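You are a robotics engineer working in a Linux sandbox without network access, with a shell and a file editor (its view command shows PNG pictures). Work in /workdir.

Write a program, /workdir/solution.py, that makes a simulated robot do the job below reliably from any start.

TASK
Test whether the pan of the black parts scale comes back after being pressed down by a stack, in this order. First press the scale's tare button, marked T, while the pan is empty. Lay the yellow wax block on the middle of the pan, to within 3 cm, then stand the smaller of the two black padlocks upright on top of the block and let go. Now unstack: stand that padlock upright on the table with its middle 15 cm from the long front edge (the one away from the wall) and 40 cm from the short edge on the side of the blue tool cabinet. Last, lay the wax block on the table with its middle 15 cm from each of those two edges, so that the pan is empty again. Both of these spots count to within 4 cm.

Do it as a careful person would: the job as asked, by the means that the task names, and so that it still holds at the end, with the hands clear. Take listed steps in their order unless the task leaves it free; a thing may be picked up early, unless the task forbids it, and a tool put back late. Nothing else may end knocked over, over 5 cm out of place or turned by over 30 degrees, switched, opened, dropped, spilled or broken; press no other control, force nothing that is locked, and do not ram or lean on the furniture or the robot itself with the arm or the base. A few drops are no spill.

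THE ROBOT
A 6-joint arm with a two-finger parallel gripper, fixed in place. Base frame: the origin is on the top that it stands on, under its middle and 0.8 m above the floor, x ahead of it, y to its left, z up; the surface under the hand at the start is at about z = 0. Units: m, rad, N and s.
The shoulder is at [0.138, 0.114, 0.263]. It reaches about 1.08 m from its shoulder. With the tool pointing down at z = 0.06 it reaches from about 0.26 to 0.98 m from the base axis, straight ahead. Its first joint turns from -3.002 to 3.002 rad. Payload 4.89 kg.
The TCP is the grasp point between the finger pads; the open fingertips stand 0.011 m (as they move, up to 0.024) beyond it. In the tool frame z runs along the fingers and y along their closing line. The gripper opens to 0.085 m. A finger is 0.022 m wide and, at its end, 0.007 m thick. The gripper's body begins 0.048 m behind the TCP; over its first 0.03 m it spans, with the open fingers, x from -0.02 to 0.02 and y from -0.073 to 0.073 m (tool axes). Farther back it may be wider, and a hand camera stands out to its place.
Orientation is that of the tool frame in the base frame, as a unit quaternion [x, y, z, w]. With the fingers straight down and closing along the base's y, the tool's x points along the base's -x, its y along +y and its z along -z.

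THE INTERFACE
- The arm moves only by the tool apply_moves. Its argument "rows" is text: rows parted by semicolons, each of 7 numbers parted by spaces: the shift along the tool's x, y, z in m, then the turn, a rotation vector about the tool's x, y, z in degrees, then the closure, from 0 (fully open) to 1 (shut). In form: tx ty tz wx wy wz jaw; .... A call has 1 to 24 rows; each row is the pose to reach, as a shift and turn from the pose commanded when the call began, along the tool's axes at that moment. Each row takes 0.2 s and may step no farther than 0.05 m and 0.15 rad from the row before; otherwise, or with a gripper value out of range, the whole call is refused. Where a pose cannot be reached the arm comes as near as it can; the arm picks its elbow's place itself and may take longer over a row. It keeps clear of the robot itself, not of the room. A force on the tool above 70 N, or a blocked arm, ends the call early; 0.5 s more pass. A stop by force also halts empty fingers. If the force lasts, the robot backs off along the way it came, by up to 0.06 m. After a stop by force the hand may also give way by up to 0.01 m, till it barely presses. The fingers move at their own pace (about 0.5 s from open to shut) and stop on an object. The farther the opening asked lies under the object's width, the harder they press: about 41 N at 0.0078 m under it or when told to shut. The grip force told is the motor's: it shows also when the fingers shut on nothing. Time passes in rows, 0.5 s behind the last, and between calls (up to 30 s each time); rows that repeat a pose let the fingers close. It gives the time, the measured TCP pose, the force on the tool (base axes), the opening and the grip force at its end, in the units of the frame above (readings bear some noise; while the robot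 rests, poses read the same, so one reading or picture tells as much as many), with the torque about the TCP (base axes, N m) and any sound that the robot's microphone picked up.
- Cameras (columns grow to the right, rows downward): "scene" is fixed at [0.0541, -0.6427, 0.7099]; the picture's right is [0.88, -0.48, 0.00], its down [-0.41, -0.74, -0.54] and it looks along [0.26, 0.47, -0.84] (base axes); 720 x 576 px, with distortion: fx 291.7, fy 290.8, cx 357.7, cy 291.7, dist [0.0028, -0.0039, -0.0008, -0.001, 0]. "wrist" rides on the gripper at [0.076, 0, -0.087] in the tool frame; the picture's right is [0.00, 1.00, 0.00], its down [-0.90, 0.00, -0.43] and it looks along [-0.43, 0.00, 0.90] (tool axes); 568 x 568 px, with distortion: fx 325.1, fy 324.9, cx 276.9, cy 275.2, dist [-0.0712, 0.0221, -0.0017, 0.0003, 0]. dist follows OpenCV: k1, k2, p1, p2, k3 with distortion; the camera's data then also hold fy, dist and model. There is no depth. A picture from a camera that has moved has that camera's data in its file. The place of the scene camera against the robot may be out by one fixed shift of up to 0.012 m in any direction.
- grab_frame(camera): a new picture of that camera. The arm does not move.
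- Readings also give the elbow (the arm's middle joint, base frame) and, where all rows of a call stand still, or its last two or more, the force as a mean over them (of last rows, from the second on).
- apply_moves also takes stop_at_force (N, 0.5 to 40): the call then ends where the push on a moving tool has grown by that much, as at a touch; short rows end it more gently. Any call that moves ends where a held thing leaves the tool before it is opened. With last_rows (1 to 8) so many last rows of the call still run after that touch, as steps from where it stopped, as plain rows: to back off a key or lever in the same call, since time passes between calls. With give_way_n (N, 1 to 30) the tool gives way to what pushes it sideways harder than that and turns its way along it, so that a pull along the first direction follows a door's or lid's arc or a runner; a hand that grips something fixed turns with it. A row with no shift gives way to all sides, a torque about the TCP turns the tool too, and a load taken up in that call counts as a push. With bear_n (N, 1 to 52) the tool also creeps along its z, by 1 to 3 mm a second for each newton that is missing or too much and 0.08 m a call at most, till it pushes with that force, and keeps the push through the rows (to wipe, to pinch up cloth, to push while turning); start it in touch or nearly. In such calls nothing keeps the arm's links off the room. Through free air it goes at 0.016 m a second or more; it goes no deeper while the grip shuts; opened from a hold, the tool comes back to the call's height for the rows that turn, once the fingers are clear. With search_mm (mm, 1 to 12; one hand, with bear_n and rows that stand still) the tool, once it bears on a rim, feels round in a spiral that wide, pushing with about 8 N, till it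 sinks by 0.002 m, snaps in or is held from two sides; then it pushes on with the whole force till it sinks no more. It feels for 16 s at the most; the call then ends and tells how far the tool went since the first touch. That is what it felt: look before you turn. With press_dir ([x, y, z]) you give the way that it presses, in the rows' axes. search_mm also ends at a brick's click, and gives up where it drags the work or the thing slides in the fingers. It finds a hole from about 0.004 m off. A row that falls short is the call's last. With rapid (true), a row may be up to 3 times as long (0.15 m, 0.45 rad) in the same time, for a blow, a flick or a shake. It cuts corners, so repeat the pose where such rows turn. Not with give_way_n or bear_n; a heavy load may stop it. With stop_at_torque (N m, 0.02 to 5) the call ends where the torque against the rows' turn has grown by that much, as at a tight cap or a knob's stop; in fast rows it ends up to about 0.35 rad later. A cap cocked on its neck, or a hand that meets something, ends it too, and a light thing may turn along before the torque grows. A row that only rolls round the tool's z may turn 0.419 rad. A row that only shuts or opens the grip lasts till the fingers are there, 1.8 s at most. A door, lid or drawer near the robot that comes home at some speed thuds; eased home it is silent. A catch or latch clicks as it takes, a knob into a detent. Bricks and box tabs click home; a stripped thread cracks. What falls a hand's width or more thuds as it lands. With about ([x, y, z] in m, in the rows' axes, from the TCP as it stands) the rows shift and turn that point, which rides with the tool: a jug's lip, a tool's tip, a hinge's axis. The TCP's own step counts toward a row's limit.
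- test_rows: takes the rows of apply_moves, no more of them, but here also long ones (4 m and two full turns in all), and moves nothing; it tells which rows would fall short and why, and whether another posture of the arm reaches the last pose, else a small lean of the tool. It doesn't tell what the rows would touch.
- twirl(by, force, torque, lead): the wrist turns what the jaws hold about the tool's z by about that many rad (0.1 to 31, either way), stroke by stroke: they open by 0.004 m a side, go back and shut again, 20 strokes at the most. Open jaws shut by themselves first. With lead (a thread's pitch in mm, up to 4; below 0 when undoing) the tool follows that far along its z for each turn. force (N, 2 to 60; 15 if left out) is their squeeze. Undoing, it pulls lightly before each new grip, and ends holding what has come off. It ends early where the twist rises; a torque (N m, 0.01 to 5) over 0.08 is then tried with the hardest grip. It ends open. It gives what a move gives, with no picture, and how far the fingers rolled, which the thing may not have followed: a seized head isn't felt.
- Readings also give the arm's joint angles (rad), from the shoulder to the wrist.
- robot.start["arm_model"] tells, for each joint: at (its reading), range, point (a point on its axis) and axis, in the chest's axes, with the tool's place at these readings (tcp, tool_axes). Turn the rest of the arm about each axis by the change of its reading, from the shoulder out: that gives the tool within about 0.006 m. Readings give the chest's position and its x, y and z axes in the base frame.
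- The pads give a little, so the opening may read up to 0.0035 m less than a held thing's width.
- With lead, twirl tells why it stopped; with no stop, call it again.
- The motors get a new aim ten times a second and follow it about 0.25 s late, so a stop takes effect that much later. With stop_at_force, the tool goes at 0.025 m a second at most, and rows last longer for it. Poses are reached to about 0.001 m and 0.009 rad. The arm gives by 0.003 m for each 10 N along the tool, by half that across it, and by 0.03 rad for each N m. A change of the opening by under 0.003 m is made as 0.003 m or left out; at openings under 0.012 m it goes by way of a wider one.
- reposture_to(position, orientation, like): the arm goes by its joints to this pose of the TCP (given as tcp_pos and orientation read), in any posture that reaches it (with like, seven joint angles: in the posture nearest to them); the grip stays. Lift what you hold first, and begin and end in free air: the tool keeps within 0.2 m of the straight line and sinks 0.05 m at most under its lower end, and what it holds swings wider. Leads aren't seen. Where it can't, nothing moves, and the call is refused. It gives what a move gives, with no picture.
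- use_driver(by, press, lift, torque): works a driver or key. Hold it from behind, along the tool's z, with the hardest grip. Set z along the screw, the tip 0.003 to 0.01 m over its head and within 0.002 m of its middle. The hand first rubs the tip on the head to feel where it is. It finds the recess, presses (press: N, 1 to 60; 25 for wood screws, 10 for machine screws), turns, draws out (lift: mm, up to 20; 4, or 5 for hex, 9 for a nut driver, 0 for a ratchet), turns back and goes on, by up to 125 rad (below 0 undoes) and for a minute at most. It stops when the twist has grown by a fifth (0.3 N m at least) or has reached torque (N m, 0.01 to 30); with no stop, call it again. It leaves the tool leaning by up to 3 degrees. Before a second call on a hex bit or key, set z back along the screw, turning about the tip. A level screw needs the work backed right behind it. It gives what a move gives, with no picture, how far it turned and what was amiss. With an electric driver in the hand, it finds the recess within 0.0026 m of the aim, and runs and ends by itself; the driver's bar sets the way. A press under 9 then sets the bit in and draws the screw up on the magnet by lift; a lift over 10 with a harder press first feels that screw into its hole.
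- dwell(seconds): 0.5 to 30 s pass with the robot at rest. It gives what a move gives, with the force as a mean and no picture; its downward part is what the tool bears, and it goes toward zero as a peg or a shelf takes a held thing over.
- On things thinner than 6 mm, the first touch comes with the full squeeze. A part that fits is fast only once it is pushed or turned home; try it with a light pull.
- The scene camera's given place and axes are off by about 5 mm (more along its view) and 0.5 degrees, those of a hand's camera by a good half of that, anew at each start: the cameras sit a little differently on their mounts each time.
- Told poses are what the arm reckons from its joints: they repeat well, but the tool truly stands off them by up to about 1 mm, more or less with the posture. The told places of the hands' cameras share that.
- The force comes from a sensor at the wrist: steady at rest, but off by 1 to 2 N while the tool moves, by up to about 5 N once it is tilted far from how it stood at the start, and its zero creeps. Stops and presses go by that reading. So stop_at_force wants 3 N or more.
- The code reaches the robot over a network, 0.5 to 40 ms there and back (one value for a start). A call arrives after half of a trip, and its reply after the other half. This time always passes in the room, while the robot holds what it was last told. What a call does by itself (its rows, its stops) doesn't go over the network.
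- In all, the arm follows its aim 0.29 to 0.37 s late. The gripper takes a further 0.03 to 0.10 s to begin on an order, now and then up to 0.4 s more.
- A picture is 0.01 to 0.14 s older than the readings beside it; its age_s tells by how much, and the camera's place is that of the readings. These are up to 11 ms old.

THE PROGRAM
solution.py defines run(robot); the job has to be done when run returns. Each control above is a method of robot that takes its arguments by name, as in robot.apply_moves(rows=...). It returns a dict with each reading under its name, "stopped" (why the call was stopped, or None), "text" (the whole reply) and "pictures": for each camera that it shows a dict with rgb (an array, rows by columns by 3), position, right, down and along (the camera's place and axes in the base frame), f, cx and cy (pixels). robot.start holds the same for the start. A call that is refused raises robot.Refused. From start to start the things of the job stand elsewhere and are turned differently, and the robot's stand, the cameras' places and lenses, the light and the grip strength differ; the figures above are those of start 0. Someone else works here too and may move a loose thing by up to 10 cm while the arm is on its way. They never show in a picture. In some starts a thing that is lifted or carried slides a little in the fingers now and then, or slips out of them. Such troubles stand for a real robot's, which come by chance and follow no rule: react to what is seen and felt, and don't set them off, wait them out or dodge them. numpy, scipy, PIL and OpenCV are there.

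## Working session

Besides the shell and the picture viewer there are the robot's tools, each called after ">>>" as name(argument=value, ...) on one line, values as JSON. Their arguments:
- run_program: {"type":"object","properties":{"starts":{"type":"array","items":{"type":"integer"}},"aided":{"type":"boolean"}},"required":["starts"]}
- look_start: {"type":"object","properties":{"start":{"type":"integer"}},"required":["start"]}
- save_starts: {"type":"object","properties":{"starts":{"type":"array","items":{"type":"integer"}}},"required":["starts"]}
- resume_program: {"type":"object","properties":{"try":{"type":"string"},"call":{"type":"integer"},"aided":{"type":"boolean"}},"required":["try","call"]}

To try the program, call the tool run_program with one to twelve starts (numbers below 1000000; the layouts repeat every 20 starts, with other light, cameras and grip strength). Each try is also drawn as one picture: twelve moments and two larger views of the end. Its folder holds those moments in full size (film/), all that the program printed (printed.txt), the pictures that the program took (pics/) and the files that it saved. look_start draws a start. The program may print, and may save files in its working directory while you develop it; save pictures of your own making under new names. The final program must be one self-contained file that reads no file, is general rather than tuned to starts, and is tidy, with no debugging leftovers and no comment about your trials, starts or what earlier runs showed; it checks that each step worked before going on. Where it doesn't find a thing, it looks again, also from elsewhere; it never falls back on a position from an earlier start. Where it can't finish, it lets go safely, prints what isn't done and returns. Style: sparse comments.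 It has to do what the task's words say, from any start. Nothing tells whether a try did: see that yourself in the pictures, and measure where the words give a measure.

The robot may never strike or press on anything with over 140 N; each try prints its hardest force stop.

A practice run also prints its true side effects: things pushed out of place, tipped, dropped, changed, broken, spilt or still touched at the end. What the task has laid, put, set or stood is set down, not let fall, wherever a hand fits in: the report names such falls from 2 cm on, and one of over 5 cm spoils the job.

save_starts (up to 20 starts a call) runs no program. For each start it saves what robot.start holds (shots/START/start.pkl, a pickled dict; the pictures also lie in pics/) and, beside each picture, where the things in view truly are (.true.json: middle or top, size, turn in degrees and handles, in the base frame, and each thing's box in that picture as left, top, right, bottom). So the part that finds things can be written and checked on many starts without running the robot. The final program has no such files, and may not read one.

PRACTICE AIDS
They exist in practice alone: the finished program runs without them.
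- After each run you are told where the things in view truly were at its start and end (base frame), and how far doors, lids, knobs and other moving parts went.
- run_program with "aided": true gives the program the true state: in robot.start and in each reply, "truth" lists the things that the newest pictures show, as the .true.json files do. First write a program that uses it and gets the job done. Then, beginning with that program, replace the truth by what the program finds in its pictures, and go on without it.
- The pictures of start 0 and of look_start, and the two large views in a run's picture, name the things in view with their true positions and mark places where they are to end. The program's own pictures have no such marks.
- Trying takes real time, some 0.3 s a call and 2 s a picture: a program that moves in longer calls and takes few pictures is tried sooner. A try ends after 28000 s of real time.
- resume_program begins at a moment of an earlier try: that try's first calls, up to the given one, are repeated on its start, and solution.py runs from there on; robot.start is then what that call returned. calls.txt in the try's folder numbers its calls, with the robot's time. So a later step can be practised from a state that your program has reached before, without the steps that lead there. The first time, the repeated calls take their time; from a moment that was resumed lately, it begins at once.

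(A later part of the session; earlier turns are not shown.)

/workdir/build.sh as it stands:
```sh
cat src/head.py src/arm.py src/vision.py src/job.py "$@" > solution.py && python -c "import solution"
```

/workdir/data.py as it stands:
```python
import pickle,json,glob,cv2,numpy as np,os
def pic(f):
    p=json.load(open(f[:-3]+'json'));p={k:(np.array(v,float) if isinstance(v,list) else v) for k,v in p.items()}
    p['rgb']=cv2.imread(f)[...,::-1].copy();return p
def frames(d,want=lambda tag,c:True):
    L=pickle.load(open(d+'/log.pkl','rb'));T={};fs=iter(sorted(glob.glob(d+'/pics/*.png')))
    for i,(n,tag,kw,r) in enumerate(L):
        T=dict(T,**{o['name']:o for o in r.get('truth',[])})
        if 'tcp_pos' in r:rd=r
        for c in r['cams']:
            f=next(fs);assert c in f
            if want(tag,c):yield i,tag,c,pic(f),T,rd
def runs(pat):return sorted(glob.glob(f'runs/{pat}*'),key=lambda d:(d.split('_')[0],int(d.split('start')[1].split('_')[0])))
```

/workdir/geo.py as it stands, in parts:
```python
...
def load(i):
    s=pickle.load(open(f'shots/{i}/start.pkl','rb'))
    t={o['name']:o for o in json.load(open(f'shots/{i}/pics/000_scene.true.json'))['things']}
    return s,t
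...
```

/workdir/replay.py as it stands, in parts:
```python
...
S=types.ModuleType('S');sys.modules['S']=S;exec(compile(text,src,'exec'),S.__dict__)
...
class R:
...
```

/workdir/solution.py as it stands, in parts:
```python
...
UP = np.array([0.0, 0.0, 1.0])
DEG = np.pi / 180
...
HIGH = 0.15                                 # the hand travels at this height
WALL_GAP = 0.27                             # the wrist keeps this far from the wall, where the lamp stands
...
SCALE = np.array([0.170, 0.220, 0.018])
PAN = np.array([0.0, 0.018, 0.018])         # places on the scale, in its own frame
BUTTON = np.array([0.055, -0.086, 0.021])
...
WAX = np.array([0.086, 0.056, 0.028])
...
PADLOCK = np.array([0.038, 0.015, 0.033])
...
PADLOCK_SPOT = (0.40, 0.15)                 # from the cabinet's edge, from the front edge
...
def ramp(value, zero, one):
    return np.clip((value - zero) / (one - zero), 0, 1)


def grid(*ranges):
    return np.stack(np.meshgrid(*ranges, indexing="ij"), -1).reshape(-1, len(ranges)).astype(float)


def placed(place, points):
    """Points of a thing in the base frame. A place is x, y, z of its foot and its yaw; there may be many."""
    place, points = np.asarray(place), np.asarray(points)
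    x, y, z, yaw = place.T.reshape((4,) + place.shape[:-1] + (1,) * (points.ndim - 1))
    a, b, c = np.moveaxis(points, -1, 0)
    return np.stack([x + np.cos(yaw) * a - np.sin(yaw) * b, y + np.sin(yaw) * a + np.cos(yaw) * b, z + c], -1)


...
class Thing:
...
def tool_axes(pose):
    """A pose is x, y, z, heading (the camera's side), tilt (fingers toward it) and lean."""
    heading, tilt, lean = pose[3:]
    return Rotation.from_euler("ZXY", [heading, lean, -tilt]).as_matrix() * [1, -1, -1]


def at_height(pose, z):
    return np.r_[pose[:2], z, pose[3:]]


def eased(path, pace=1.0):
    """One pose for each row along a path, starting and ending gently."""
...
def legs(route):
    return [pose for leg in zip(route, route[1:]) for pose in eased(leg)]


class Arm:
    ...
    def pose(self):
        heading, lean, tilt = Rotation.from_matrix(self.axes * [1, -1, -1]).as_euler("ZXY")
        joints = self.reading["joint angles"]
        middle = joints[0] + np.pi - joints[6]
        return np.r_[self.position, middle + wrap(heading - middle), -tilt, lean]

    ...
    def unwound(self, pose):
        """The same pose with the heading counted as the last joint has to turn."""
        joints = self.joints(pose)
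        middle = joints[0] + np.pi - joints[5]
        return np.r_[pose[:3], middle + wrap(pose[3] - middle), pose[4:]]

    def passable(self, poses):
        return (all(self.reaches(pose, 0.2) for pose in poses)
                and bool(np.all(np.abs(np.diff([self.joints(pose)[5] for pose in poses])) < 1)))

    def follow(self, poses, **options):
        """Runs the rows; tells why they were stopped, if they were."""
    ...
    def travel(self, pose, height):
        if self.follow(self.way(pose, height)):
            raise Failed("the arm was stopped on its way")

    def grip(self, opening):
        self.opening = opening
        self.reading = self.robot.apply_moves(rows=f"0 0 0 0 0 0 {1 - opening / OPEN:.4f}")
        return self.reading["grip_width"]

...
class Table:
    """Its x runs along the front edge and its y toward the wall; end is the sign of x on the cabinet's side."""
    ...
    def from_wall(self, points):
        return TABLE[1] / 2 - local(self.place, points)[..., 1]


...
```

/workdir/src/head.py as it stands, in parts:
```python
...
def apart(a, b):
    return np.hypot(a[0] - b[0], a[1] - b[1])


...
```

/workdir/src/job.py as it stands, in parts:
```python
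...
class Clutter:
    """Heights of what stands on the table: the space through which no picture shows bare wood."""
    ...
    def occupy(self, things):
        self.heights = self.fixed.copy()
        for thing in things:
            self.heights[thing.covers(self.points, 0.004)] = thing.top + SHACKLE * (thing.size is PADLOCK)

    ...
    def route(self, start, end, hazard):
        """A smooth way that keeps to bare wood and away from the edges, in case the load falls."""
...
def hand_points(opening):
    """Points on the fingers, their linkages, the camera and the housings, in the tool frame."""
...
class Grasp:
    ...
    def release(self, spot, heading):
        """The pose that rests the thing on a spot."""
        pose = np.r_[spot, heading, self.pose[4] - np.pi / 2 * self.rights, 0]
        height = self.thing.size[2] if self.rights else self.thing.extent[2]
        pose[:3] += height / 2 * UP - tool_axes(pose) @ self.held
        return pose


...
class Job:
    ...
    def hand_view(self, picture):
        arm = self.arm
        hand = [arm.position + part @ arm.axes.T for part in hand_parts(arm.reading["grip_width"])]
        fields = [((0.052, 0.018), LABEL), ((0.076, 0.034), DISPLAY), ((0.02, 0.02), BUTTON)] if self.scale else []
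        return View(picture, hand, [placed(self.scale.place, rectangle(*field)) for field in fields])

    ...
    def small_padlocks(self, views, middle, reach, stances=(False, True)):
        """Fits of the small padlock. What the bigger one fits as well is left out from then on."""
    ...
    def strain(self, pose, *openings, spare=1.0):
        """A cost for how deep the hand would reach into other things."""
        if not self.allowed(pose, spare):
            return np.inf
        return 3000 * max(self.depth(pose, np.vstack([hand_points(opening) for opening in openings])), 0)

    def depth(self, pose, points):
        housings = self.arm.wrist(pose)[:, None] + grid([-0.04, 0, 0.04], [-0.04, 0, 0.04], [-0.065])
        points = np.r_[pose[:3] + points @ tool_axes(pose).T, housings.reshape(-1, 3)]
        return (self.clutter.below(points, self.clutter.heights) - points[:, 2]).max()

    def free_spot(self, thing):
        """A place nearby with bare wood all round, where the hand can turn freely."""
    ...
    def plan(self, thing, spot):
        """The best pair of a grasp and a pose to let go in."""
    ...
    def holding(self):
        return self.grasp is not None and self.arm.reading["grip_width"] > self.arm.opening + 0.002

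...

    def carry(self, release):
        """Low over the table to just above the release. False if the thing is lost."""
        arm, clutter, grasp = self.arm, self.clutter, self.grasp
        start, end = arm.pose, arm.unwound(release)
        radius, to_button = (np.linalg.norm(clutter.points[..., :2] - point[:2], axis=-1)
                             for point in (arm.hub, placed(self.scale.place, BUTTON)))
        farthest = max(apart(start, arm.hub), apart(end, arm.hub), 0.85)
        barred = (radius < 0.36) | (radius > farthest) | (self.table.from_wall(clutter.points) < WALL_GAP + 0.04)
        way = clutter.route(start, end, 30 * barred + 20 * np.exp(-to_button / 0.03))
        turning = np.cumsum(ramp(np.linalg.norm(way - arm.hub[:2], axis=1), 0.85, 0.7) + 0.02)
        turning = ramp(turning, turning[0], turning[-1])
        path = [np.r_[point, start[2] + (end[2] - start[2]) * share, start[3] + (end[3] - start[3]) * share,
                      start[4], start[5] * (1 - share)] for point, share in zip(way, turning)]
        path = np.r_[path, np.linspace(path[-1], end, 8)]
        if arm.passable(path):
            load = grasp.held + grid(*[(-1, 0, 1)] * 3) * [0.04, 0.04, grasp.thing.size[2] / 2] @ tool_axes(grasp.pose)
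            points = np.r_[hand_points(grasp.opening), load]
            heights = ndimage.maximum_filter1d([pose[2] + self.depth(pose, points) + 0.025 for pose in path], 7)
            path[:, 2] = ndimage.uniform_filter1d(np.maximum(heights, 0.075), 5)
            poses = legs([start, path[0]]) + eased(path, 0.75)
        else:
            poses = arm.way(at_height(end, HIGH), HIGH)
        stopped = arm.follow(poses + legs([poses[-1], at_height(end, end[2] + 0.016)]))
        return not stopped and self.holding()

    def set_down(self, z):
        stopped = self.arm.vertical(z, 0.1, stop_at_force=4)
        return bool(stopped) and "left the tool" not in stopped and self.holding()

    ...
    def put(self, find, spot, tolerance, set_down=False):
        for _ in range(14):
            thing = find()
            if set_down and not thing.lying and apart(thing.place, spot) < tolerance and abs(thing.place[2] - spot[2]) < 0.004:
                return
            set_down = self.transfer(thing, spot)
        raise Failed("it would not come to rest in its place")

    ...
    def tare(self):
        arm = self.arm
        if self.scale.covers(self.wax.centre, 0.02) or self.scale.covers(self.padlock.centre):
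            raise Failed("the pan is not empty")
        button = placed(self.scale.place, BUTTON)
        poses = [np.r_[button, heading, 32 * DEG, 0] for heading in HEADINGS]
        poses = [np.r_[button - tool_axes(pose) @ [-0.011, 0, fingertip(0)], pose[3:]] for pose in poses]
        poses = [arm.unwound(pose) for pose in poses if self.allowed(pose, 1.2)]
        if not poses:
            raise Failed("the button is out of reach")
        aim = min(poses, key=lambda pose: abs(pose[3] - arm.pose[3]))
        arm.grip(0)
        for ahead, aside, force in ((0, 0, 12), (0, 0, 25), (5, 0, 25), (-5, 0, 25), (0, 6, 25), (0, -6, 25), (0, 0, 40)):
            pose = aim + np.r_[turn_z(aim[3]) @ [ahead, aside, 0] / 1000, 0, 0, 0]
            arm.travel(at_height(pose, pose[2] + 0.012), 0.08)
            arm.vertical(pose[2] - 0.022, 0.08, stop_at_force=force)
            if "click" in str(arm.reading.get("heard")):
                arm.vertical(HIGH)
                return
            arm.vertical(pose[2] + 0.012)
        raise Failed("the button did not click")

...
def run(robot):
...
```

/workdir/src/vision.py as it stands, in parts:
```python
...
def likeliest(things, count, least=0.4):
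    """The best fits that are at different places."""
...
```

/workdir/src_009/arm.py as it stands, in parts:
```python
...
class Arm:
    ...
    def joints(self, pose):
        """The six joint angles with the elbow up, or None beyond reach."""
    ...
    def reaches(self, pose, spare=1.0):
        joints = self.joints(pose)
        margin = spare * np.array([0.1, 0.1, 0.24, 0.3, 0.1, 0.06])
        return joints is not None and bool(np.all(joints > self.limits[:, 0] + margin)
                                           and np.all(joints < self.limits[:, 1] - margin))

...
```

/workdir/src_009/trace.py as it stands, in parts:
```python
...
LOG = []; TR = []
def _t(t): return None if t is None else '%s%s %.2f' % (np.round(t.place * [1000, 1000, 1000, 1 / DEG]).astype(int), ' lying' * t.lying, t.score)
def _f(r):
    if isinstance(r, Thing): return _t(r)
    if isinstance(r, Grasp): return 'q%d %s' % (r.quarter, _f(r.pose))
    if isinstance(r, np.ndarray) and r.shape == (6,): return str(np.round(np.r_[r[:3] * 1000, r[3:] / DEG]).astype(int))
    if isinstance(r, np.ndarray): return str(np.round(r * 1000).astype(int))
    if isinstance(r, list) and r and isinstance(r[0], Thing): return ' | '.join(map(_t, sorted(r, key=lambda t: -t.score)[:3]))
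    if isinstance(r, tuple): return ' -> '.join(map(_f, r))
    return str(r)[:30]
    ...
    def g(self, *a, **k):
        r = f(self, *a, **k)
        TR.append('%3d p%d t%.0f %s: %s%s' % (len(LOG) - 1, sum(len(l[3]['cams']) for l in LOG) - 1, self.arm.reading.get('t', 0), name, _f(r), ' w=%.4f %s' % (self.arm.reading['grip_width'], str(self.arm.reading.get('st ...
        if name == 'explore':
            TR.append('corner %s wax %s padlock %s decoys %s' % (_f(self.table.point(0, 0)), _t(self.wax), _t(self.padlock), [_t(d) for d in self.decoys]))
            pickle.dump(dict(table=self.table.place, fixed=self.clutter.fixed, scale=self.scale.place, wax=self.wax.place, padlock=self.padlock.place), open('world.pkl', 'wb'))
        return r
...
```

View /workdir/v/a.png

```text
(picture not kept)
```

```bash
cd /workdir; grep -v small_padlocks runs/009_start12/trace.txt | cut -c1-140 | sed -n '6,40p'; python - <<'EOF'
import pickle,numpy as np
from scipy.spatial.transform import Rotation
L=pickle.load(open('runs/009_start12/log.pkl','rb'))
for i,(n,_,kw,r) in enumerate(L):
    if n=='apply_moves' and 0.01<rd['grip_width']<0.02:
        rows=np.array([[float(x) for x in a.split()] for a in kw['rows'].split(';')]);P=np.array(rd['tcp_pos'])+Rotation.from_quat(rd['orientation']).apply(rows[:,:3])
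        print(i,len(P),np.round(P[::4]*1000).astype(int).tolist())
    if 'tcp_pos' in r:rd=r
EOF
```

```text
 42 p20 t139 tare: None
 44 p21 t142 inspect_wax: [ 816 -535    0   55] 0.98 -> True
 44 p21 t142 plan: q2 [ 818 -531   29  245   27    0] -> [ 986 -367   47  310   27    0]
 46 p22 t147 approach: q2 [ 818 -531   29  245   27    0] -> [ 986 -367   47  310   27    0]
 49 p22 t155 take: True w=0.0536 None
 50 p22 t160 carry: True w=0.0536 None
 51 p22 t162 set_down: True w=0.0532 row's line, as far along as the tool got
 55 p23 t167 inspect_wax: [ 988 -371   18  124] 1.00 -> True
 55 p23 t167 put: None
 61 p26 t181 inspect_padlock: [443  44   0  10] 1.16 -> True
 61 p26 t181 plan: q2 [449  45  35 190  27   0] -> [ 984 -367   81  310   27    0]
 63 p27 t187 approach: q2 [449  45  35 190  27   0] -> [ 984 -367   81  310   27    0]
 66 p27 t195 take: True w=0.0151 None
 68 p27 t202 carry: True w=0.0151 None
 69 p27 t204 set_down: True w=0.0151 row's line, as far along as the tool got
 77 p30 t214 inspect_padlock: [ 988 -372   46  126] 1.23 -> True
 77 p30 t214 put: None
 84 p34 t224 inspect_padlock: [ 988 -373   46  126] 1.23 -> True
 84 p34 t224 plan: q2 [ 984 -368   81  306   27    0] -> [ 507 -445   35  290   27    0]
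 86 p35 t228 approach: q2 [ 984 -368   81  306   27    0] -> [ 507 -445   35  290   27    0]
 89 p35 t235 take: True w=0.0151 None
 90 p35 t240 carry: True w=0.0151 None
 91 p35 t242 set_down: True w=0.0151 row's line, as far along as the tool got
 99 p38 t255 inspect_padlock: [ 509 -451    0  110] 1.27 -> True
 99 p38 t255 put: None
101 p39 t260 inspect_wax: [ 987 -372   18  123] 1.00 -> True
101 p39 t260 plan: q2 [ 985 -369   47  303   27    0] -> [ 685 -624   29  290   27    0]
103 p40 t264 approach: q2 [ 985 -369   47  303   27    0] -> [ 685 -624   29  290   27    0]
106 p40 t271 take: True w=0.0532 None
107 p40 t276 carry: True w=0.0532 None
108 p40 t278 set_down: True w=0.0532 row's line, as far along as the tool got
112 p41 t284 inspect_wax: [ 685 -630    0  110] 0.99 -> True
112 p41 t284 put: None
118 p44 t296 inspect_padlock: [ 509 -451    0  110] 1.26 -> True
118 p44 t296 put: None
67 24 [[449, 45, 46], [449, 45, 150], [547, -31, 150], [670, -126, 150], [793, -220, 150], [916, -315, 150]]
68 3 [[984, -367, 138]]
69 10 [[985, -367, 95], [985, -367, 81], [985, -367, 67]]
70 1 [[985, -367, 80]]
90 22 [[984, -368, 91], [970, -370, 150], [823, -394, 150], [669, -419, 150], [521, -442, 150], [507, -445, 65]]
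91 9 [[508, -444, 47], [507, -445, 32], [507, -445, 20]]
92 1 [[507, -445, 34]]
```

```bash
cd /workdir; cat > d1.py <<'EOF'
import sys;sys.argv=['x','runs/009_start12']
from replay import *
old=S.Arm.passable
def p(self,poses):
    r=old(self,poses)
    if not r and isinstance(poses,np.ndarray):
        print('hub',self.hub,np.round(self.limits,2).tolist())
        for q in poses:
            if not self.reaches(q,.2):
                j=self.joints(q);print(np.round(np.r_[q[:3]*1000,q[3:]/S.DEG]),round(S.apart(q,self.hub),3),None if j is None else np.round(j,2))
    return r
S.Arm.passable=p
S.run(R())
EOF
python d1.py
```

```text
22 apply_moves cpu 1.5 maxrss 165 MB ['638964', '156664']
26 apply_moves cpu 4.5 maxrss 197 MB ['671624', '193016']
38 apply_moves cpu 0.9 maxrss 215 MB ['690288', '216232']
hub [ 6.00e-02 -2.00e-04  2.63e-01] [[-2.97, 2.97], [-1.66, 1.95], [0.03, 2.86], [-1.15, 4.76], [-2.97, 2.97], [-3.05, 3.05]]
[ 639. -501.   79.  305.   27.   -0.] 0.766 [-0.88  0.82  1.64  2.93  1.61 -3.07]
[ 651. -510.   79.  306.   27.   -0.] 0.781 [-0.87  0.84  1.59  2.9   1.6  -3.08]
[ 665. -518.   80.  307.   27.   -0.] 0.796 [-0.87  0.86  1.54  2.87  1.59 -3.1 ]
[ 680. -524.   80.  308.   27.   -0.] 0.811 [-0.86  0.89  1.49  2.84  1.59 -3.1 ]
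[ 696. -528.   80.  309.   27.   -0.] 0.826 [-0.85  0.91  1.43  2.81  1.59 -3.1 ]
[ 714. -530.   80.  309.   27.   -0.] 0.841 [-0.83  0.94  1.37  2.78  1.6  -3.09]
[ 732. -530.   80.  309.   27.   -0.] 0.855 [-0.81  0.96  1.31  2.75  1.61 -3.07]
[ 749. -528.   80.  309.   27.   -0.] 0.868 [-0.8   0.99  1.26  2.72  1.61 -3.06]
78 grab_frame cpu 1.1 maxrss 215 MB ['690288', '208168']
85 apply_moves cpu 1.2 maxrss 215 MB ['690288', '203676']
hub [ 6.00e-02 -2.00e-04  2.63e-01] [[-2.97, 2.97], [-1.66, 1.95], [0.03, 2.86], [-1.15, 4.76], [-2.97, 2.97], [-3.05, 3.05]]
[ 688. -534.   78.  305.   27.   -0.] 0.824 [-0.85  0.91  1.43  2.81  1.62 -3.05]
[ 670. -532.   77.  305.   27.   -0.] 0.809 [-0.87  0.89  1.49  2.84  1.62 -3.06]
[ 653. -528.   76.  304.   27.   -0.] 0.794 [-0.88  0.87  1.54  2.88  1.62 -3.06]
[ 638. -522.   74.  304.   27.   -0.] 0.778 [-0.89  0.85  1.6   2.91  1.62 -3.06]
[ 624. -514.   72.  303.   27.   -0.] 0.763 [-0.9   0.83  1.65  2.94  1.62 -3.06]
[ 612. -505.   69.  302.   27.   -0.] 0.748 [-0.9   0.81  1.7   2.97  1.62 -3.05]
Done.
```

```bash
cd /workdir; cat > ed.py <<'EOF'
def sub(fn,a,b):
    s=open(fn).read(); assert s.count(a)==1,(fn,s.count(a),a); open(fn,'w').write(s.replace(a,b))
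EOF
python - <<'EOF'
from ed import sub
s=open('src/job.py').read()
i=s.index('    def carry(self'); j=s.index('    def set_down')
new='''    def low_path(self, start, end):
        """Poses along the safest route; the wrist does most of its turning where the arm is not stretched."""
        arm, clutter = self.arm, self.clutter
        radius, to_button = (np.linalg.norm(clutter.points[..., :2] - point[:2], axis=-1)
                             for point in (arm.hub, placed(self.scale.place, BUTTON)))
        farthest = max(apart(start, arm.hub), apart(end, arm.hub), 0.85)
        barred = (radius < 0.36) | (radius > farthest) | (self.table.from_wall(clutter.points) < WALL_GAP + 0.04)
        way = clutter.route(start, end, 30 * barred + 20 * np.exp(-to_button / 0.03))
        x, y = (way - arm.hub[:2]).T
        swing = np.arctan2(y, x) - np.arctan2(arm.side, np.hypot(x, y))
        swing -= swing[0]
        share = np.cumsum(ramp(np.hypot(x, y), 0.85, 0.7) + 0.02)
        share = ramp(share, share[0], share[-1])
        path = start + share[:, None] * (end - start)
        path[:, :2], path[:, 4] = way, start[4]
        path[:, 3] += swing - share * swing[-1]
        return np.r_[path, np.linspace(path[-1], end, 8)]

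    def carry(self, release):
        """Low over the table to just above the release. False if the thing is lost."""
        arm, grasp = self.arm, self.grasp
        start, end = arm.pose, arm.unwound(release)
        path = self.low_path(start, end)
        if arm.passable(path):
            load = grasp.held + grid(*[(-1, 0, 1)] * 3) * [0.04, 0.04, grasp.thing.size[2] / 2] @ tool_axes(grasp.pose)
            points = np.r_[hand_points(grasp.opening), load]
            heights = ndimage.maximum_filter1d([pose[2] + self.depth(pose, points) + 0.025 for pose in path], 7)
            path[:, 2] = ndimage.uniform_filter1d(np.maximum(heights, 0.075), 5)
            poses = legs([start, path[0]]) + eased(path, 0.75)
        else:
            poses = arm.way(at_height(end, HIGH), HIGH)
        stopped = arm.follow(poses + legs([poses[-1], at_height(end, end[2] + 0.016)]))
        return not stopped and self.holding()

'''
open('src/job.py','w').write(s[:i]+new+s[j:])
sub('src/job.py','''        arm.grip(0)
        for ahead''','''        arm.grip(0)
        arm.travel(at_height(aim, 0.08), HIGH)
        for ahead''')
sub('src/job.py','abs(thing.place[2] - spot[2]) < 0.004','abs(thing.place[2] - spot[2]) < 0.01')
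EOF
sh build.sh src/trace.py
cat > k1.py <<'EOF'
import pickle,sys,time,collections,numpy as np
from solution import *
import solution as S
class Rob:
    Refused=ZeroDivisionError
    def __init__(s,start): s.start=start
def world(run):
    W=pickle.load(open(f'runs/{run}/world.pkl','rb'));L=pickle.load(open(f'runs/{run}/log.pkl','rb'))
    S.LOG[:]=L[:1]
    j=Job(Rob(L[0][3]));j.table=Table(W['table'],1);j.clutter=Clutter(j.table,[]);j.clutter.fixed=W['fixed']
    j.scale=Thing(SCALE,W['scale']);j.wax=Thing(WAX,W['wax']);j.padlock=Thing(PADLOCK,W['padlock']);return j
if __name__=='__main__':
  rng=np.random.default_rng(0)
  for run in ['009_start12','009_start19','009_start2','009_start14']:
    j=world(run);pan=placed(j.scale.place,PAN);C=collections.Counter();p0=j.padlock.place.copy();w0=j.wax.place.copy()
    def trial(name,thing,spot):
        j.clutter.occupy(o for o in (j.wax,j.padlock) if o is not thing)
        t=time.time()
        try: g,r=j.plan(thing,j.free_spot(thing) if thing.lying else spot)
        except Failed: C[name,'noplan']+=1;print(name,'noplan',S._t(thing));return
        ok=j.arm.passable(j.low_path(j.arm.unwound(g.pose),j.arm.unwound(r)))
        st=j.strain(g.pose,g.opening,g.width)
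        C[name,'low' if ok else 'high']+=1
        if not ok or st>9 or time.time()-t>3: print(name,ok,S._t(thing),S._f((g,r)),'depth %.0f'%(st/3),'t%.1f'%(time.time()-t))
    for k in range(12):
        j.padlock=Thing(PADLOCK,np.r_[p0[:3],rng.uniform(0,3.14)])
        j.wax.place=np.r_[j.table.point(rng.uniform(.08,.5),rng.uniform(.05,.24)),rng.uniform(0,3.14)];trial('wax',j.wax,pan)
        j.wax.place=np.r_[pan,rng.uniform(115,135)*DEG];trial('pad',j.padlock,pan+WAX[2]*UP)
        j.padlock=Thing(PADLOCK,np.r_[pan+WAX[2]*UP,rng.uniform(110,140)*DEG]);trial('unpad',j.padlock,j.table.point(*PADLOCK_SPOT))
        j.padlock=Thing(PADLOCK,np.r_[j.table.point(rng.uniform(.1,.17),rng.uniform(.15,.38)),rng.uniform(0,6.28)],True);trial('lying',j.padlock,pan)
        j.padlock=Thing(PADLOCK,np.r_[placed(j.scale.place,[rng.uniform(-.04,0),rng.uniform(-.09,-.06),.018]),rng.uniform(0,6.28)],True);trial('lyscale',j.padlock,pan)
    print(run,dict(C))
EOF
timeout 560 python k1.py
```

```text
009_start12 {('wax', 'low'): 12, ('pad', 'low'): 12, ('unpad', 'low'): 12, ('lying', 'low'): 12, ('lyscale', 'low'): 12}
009_start19 {('wax', 'low'): 12, ('pad', 'low'): 12, ('unpad', 'low'): 12, ('lying', 'low'): 12, ('lyscale', 'low'): 12}
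009_start2 {('wax', 'low'): 12, ('pad', 'low'): 12, ('unpad', 'low'): 12, ('lying', 'low'): 12, ('lyscale', 'low'): 12}
009_start14 {('wax', 'low'): 12, ('pad', 'low'): 12, ('unpad', 'low'): 12, ('lying', 'low'): 12, ('lyscale', 'low'): 12}
```

```bash
cd /workdir; cat > e10.py <<'EOF'
import sys
from k1 import *
from data import frames
run=sys.argv[1];j=world(run);V=[];want=eval(sys.argv[2])
for k,(i,tag,c,p,T,rd) in enumerate(frames('runs/'+run)):
    if not any(w-2<=k<=w for w in want): continue
    j.arm.reading=rd;V=V[-2:]+[j.hand_view(p)]
    w=T['wax block'];j.wax=Thing(WAX,np.r_[w['centre'][:2],w['foot_top_z'][0],w['yaw']*DEG])
    if k in want:
        f=j.small_padlocks(V,V[0].eye,.15);t=T['small padlock'];print(k,S._f(likeliest(f,2,.2)),'true',t['centre'],t['yaw'],t['tilt'])
EOF
python e10.py 009_start19 "[17,23,28,31,35,42,77,104,111,131,156,174,182,186]"; python e10.py 009_start12 "[20,26,30,34,38,44]"
```

```text
17 [407  80   0  13] 1.04 true [0.408, 0.081, 0.017] -170.0 0
23 [411  77   0  10] 1.13 true [0.408, 0.081, 0.017] -170.0 0
28 [ 424 -135   12  225] 0.98 true [0.423, -0.136, 0.024] -136.0 0
31 [ 424 -135   12   44] 1.06 true [0.423, -0.136, 0.024] -136.0 0
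35 [ 424 -135   12   44] 1.02 true [0.423, -0.136, 0.024] -136.0 0
42 [ 828 -245    0   56] 0.63 | [ 839 -370   18  319] lying 0.45 true [0.423, -0.136, 0.024] -136.0 0
77 [ 425 -140   12   45] 1.15 true [0.423, -0.136, 0.024] -136.0 0
104 [ 425 -135   12   46] 1.05 true [0.423, -0.137, 0.024] -134.0 0
111 [ 828 -244    0   57] 0.62 | [ 839 -369   18  318] lying 0.44 true [0.423, -0.137, 0.024] -134.0 0
131 [ 424 -141   12   46] 1.12 true [0.423, -0.137, 0.024] -134.0 0
156 [ 427 -137   12   46] 1.19 true [0.423, -0.137, 0.024] -134.0 0
174 [ 829 -243    0   58] 0.67 | [ 839 -369   18  318] lying 0.43 true [0.423, -0.137, 0.024] -134.0 0
182 [ 949 -338   46  114] 1.01 | [ 912 -441   18  134] lying 0.57 true [0.951, -0.337, 0.063] -65.0 0
186 [ 950 -339   46  115] 1.04 | [ 899 -395   18  201] lying 0.32 true [0.951, -0.337, 0.063] -65.0 0
20 [443  44   0  12] 1.10 true [0.444, 0.045, 0.017] -170.0 0
26 [443  43   0  10] 1.16 true [0.444, 0.045, 0.017] -170.0 0
30 [ 988 -372   46  126] 1.22 | [ 936 -419   18  228] lying 0.32 true [0.988, -0.37, 0.063] -50.0 0
34 [ 988 -372   46  126] 1.22 | [ 933 -419   18  232] lying 0.33 true [0.988, -0.37, 0.063] -50.0 0
38 [ 509 -451    0  110] 1.27 true [0.509, -0.45, 0.017] -70.0 0
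44 [ 509 -451    0  110] 1.26 true [0.509, -0.45, 0.017] -70.0 0
```

```bash
cd /workdir; sed -i 's/abs(thing.place\[2\] - spot\[2\]) < 0.01:/abs(thing.place[2] - spot[2]) < 0.014:/' src/job.py; sh build.sh src/trace.py; (while true; do free -m | awk '/Mem/{print $3}' >> /tmp/mem.txt; sleep 10; done) >/dev/null 2>&1 & echo ok
```

```text
ok
```

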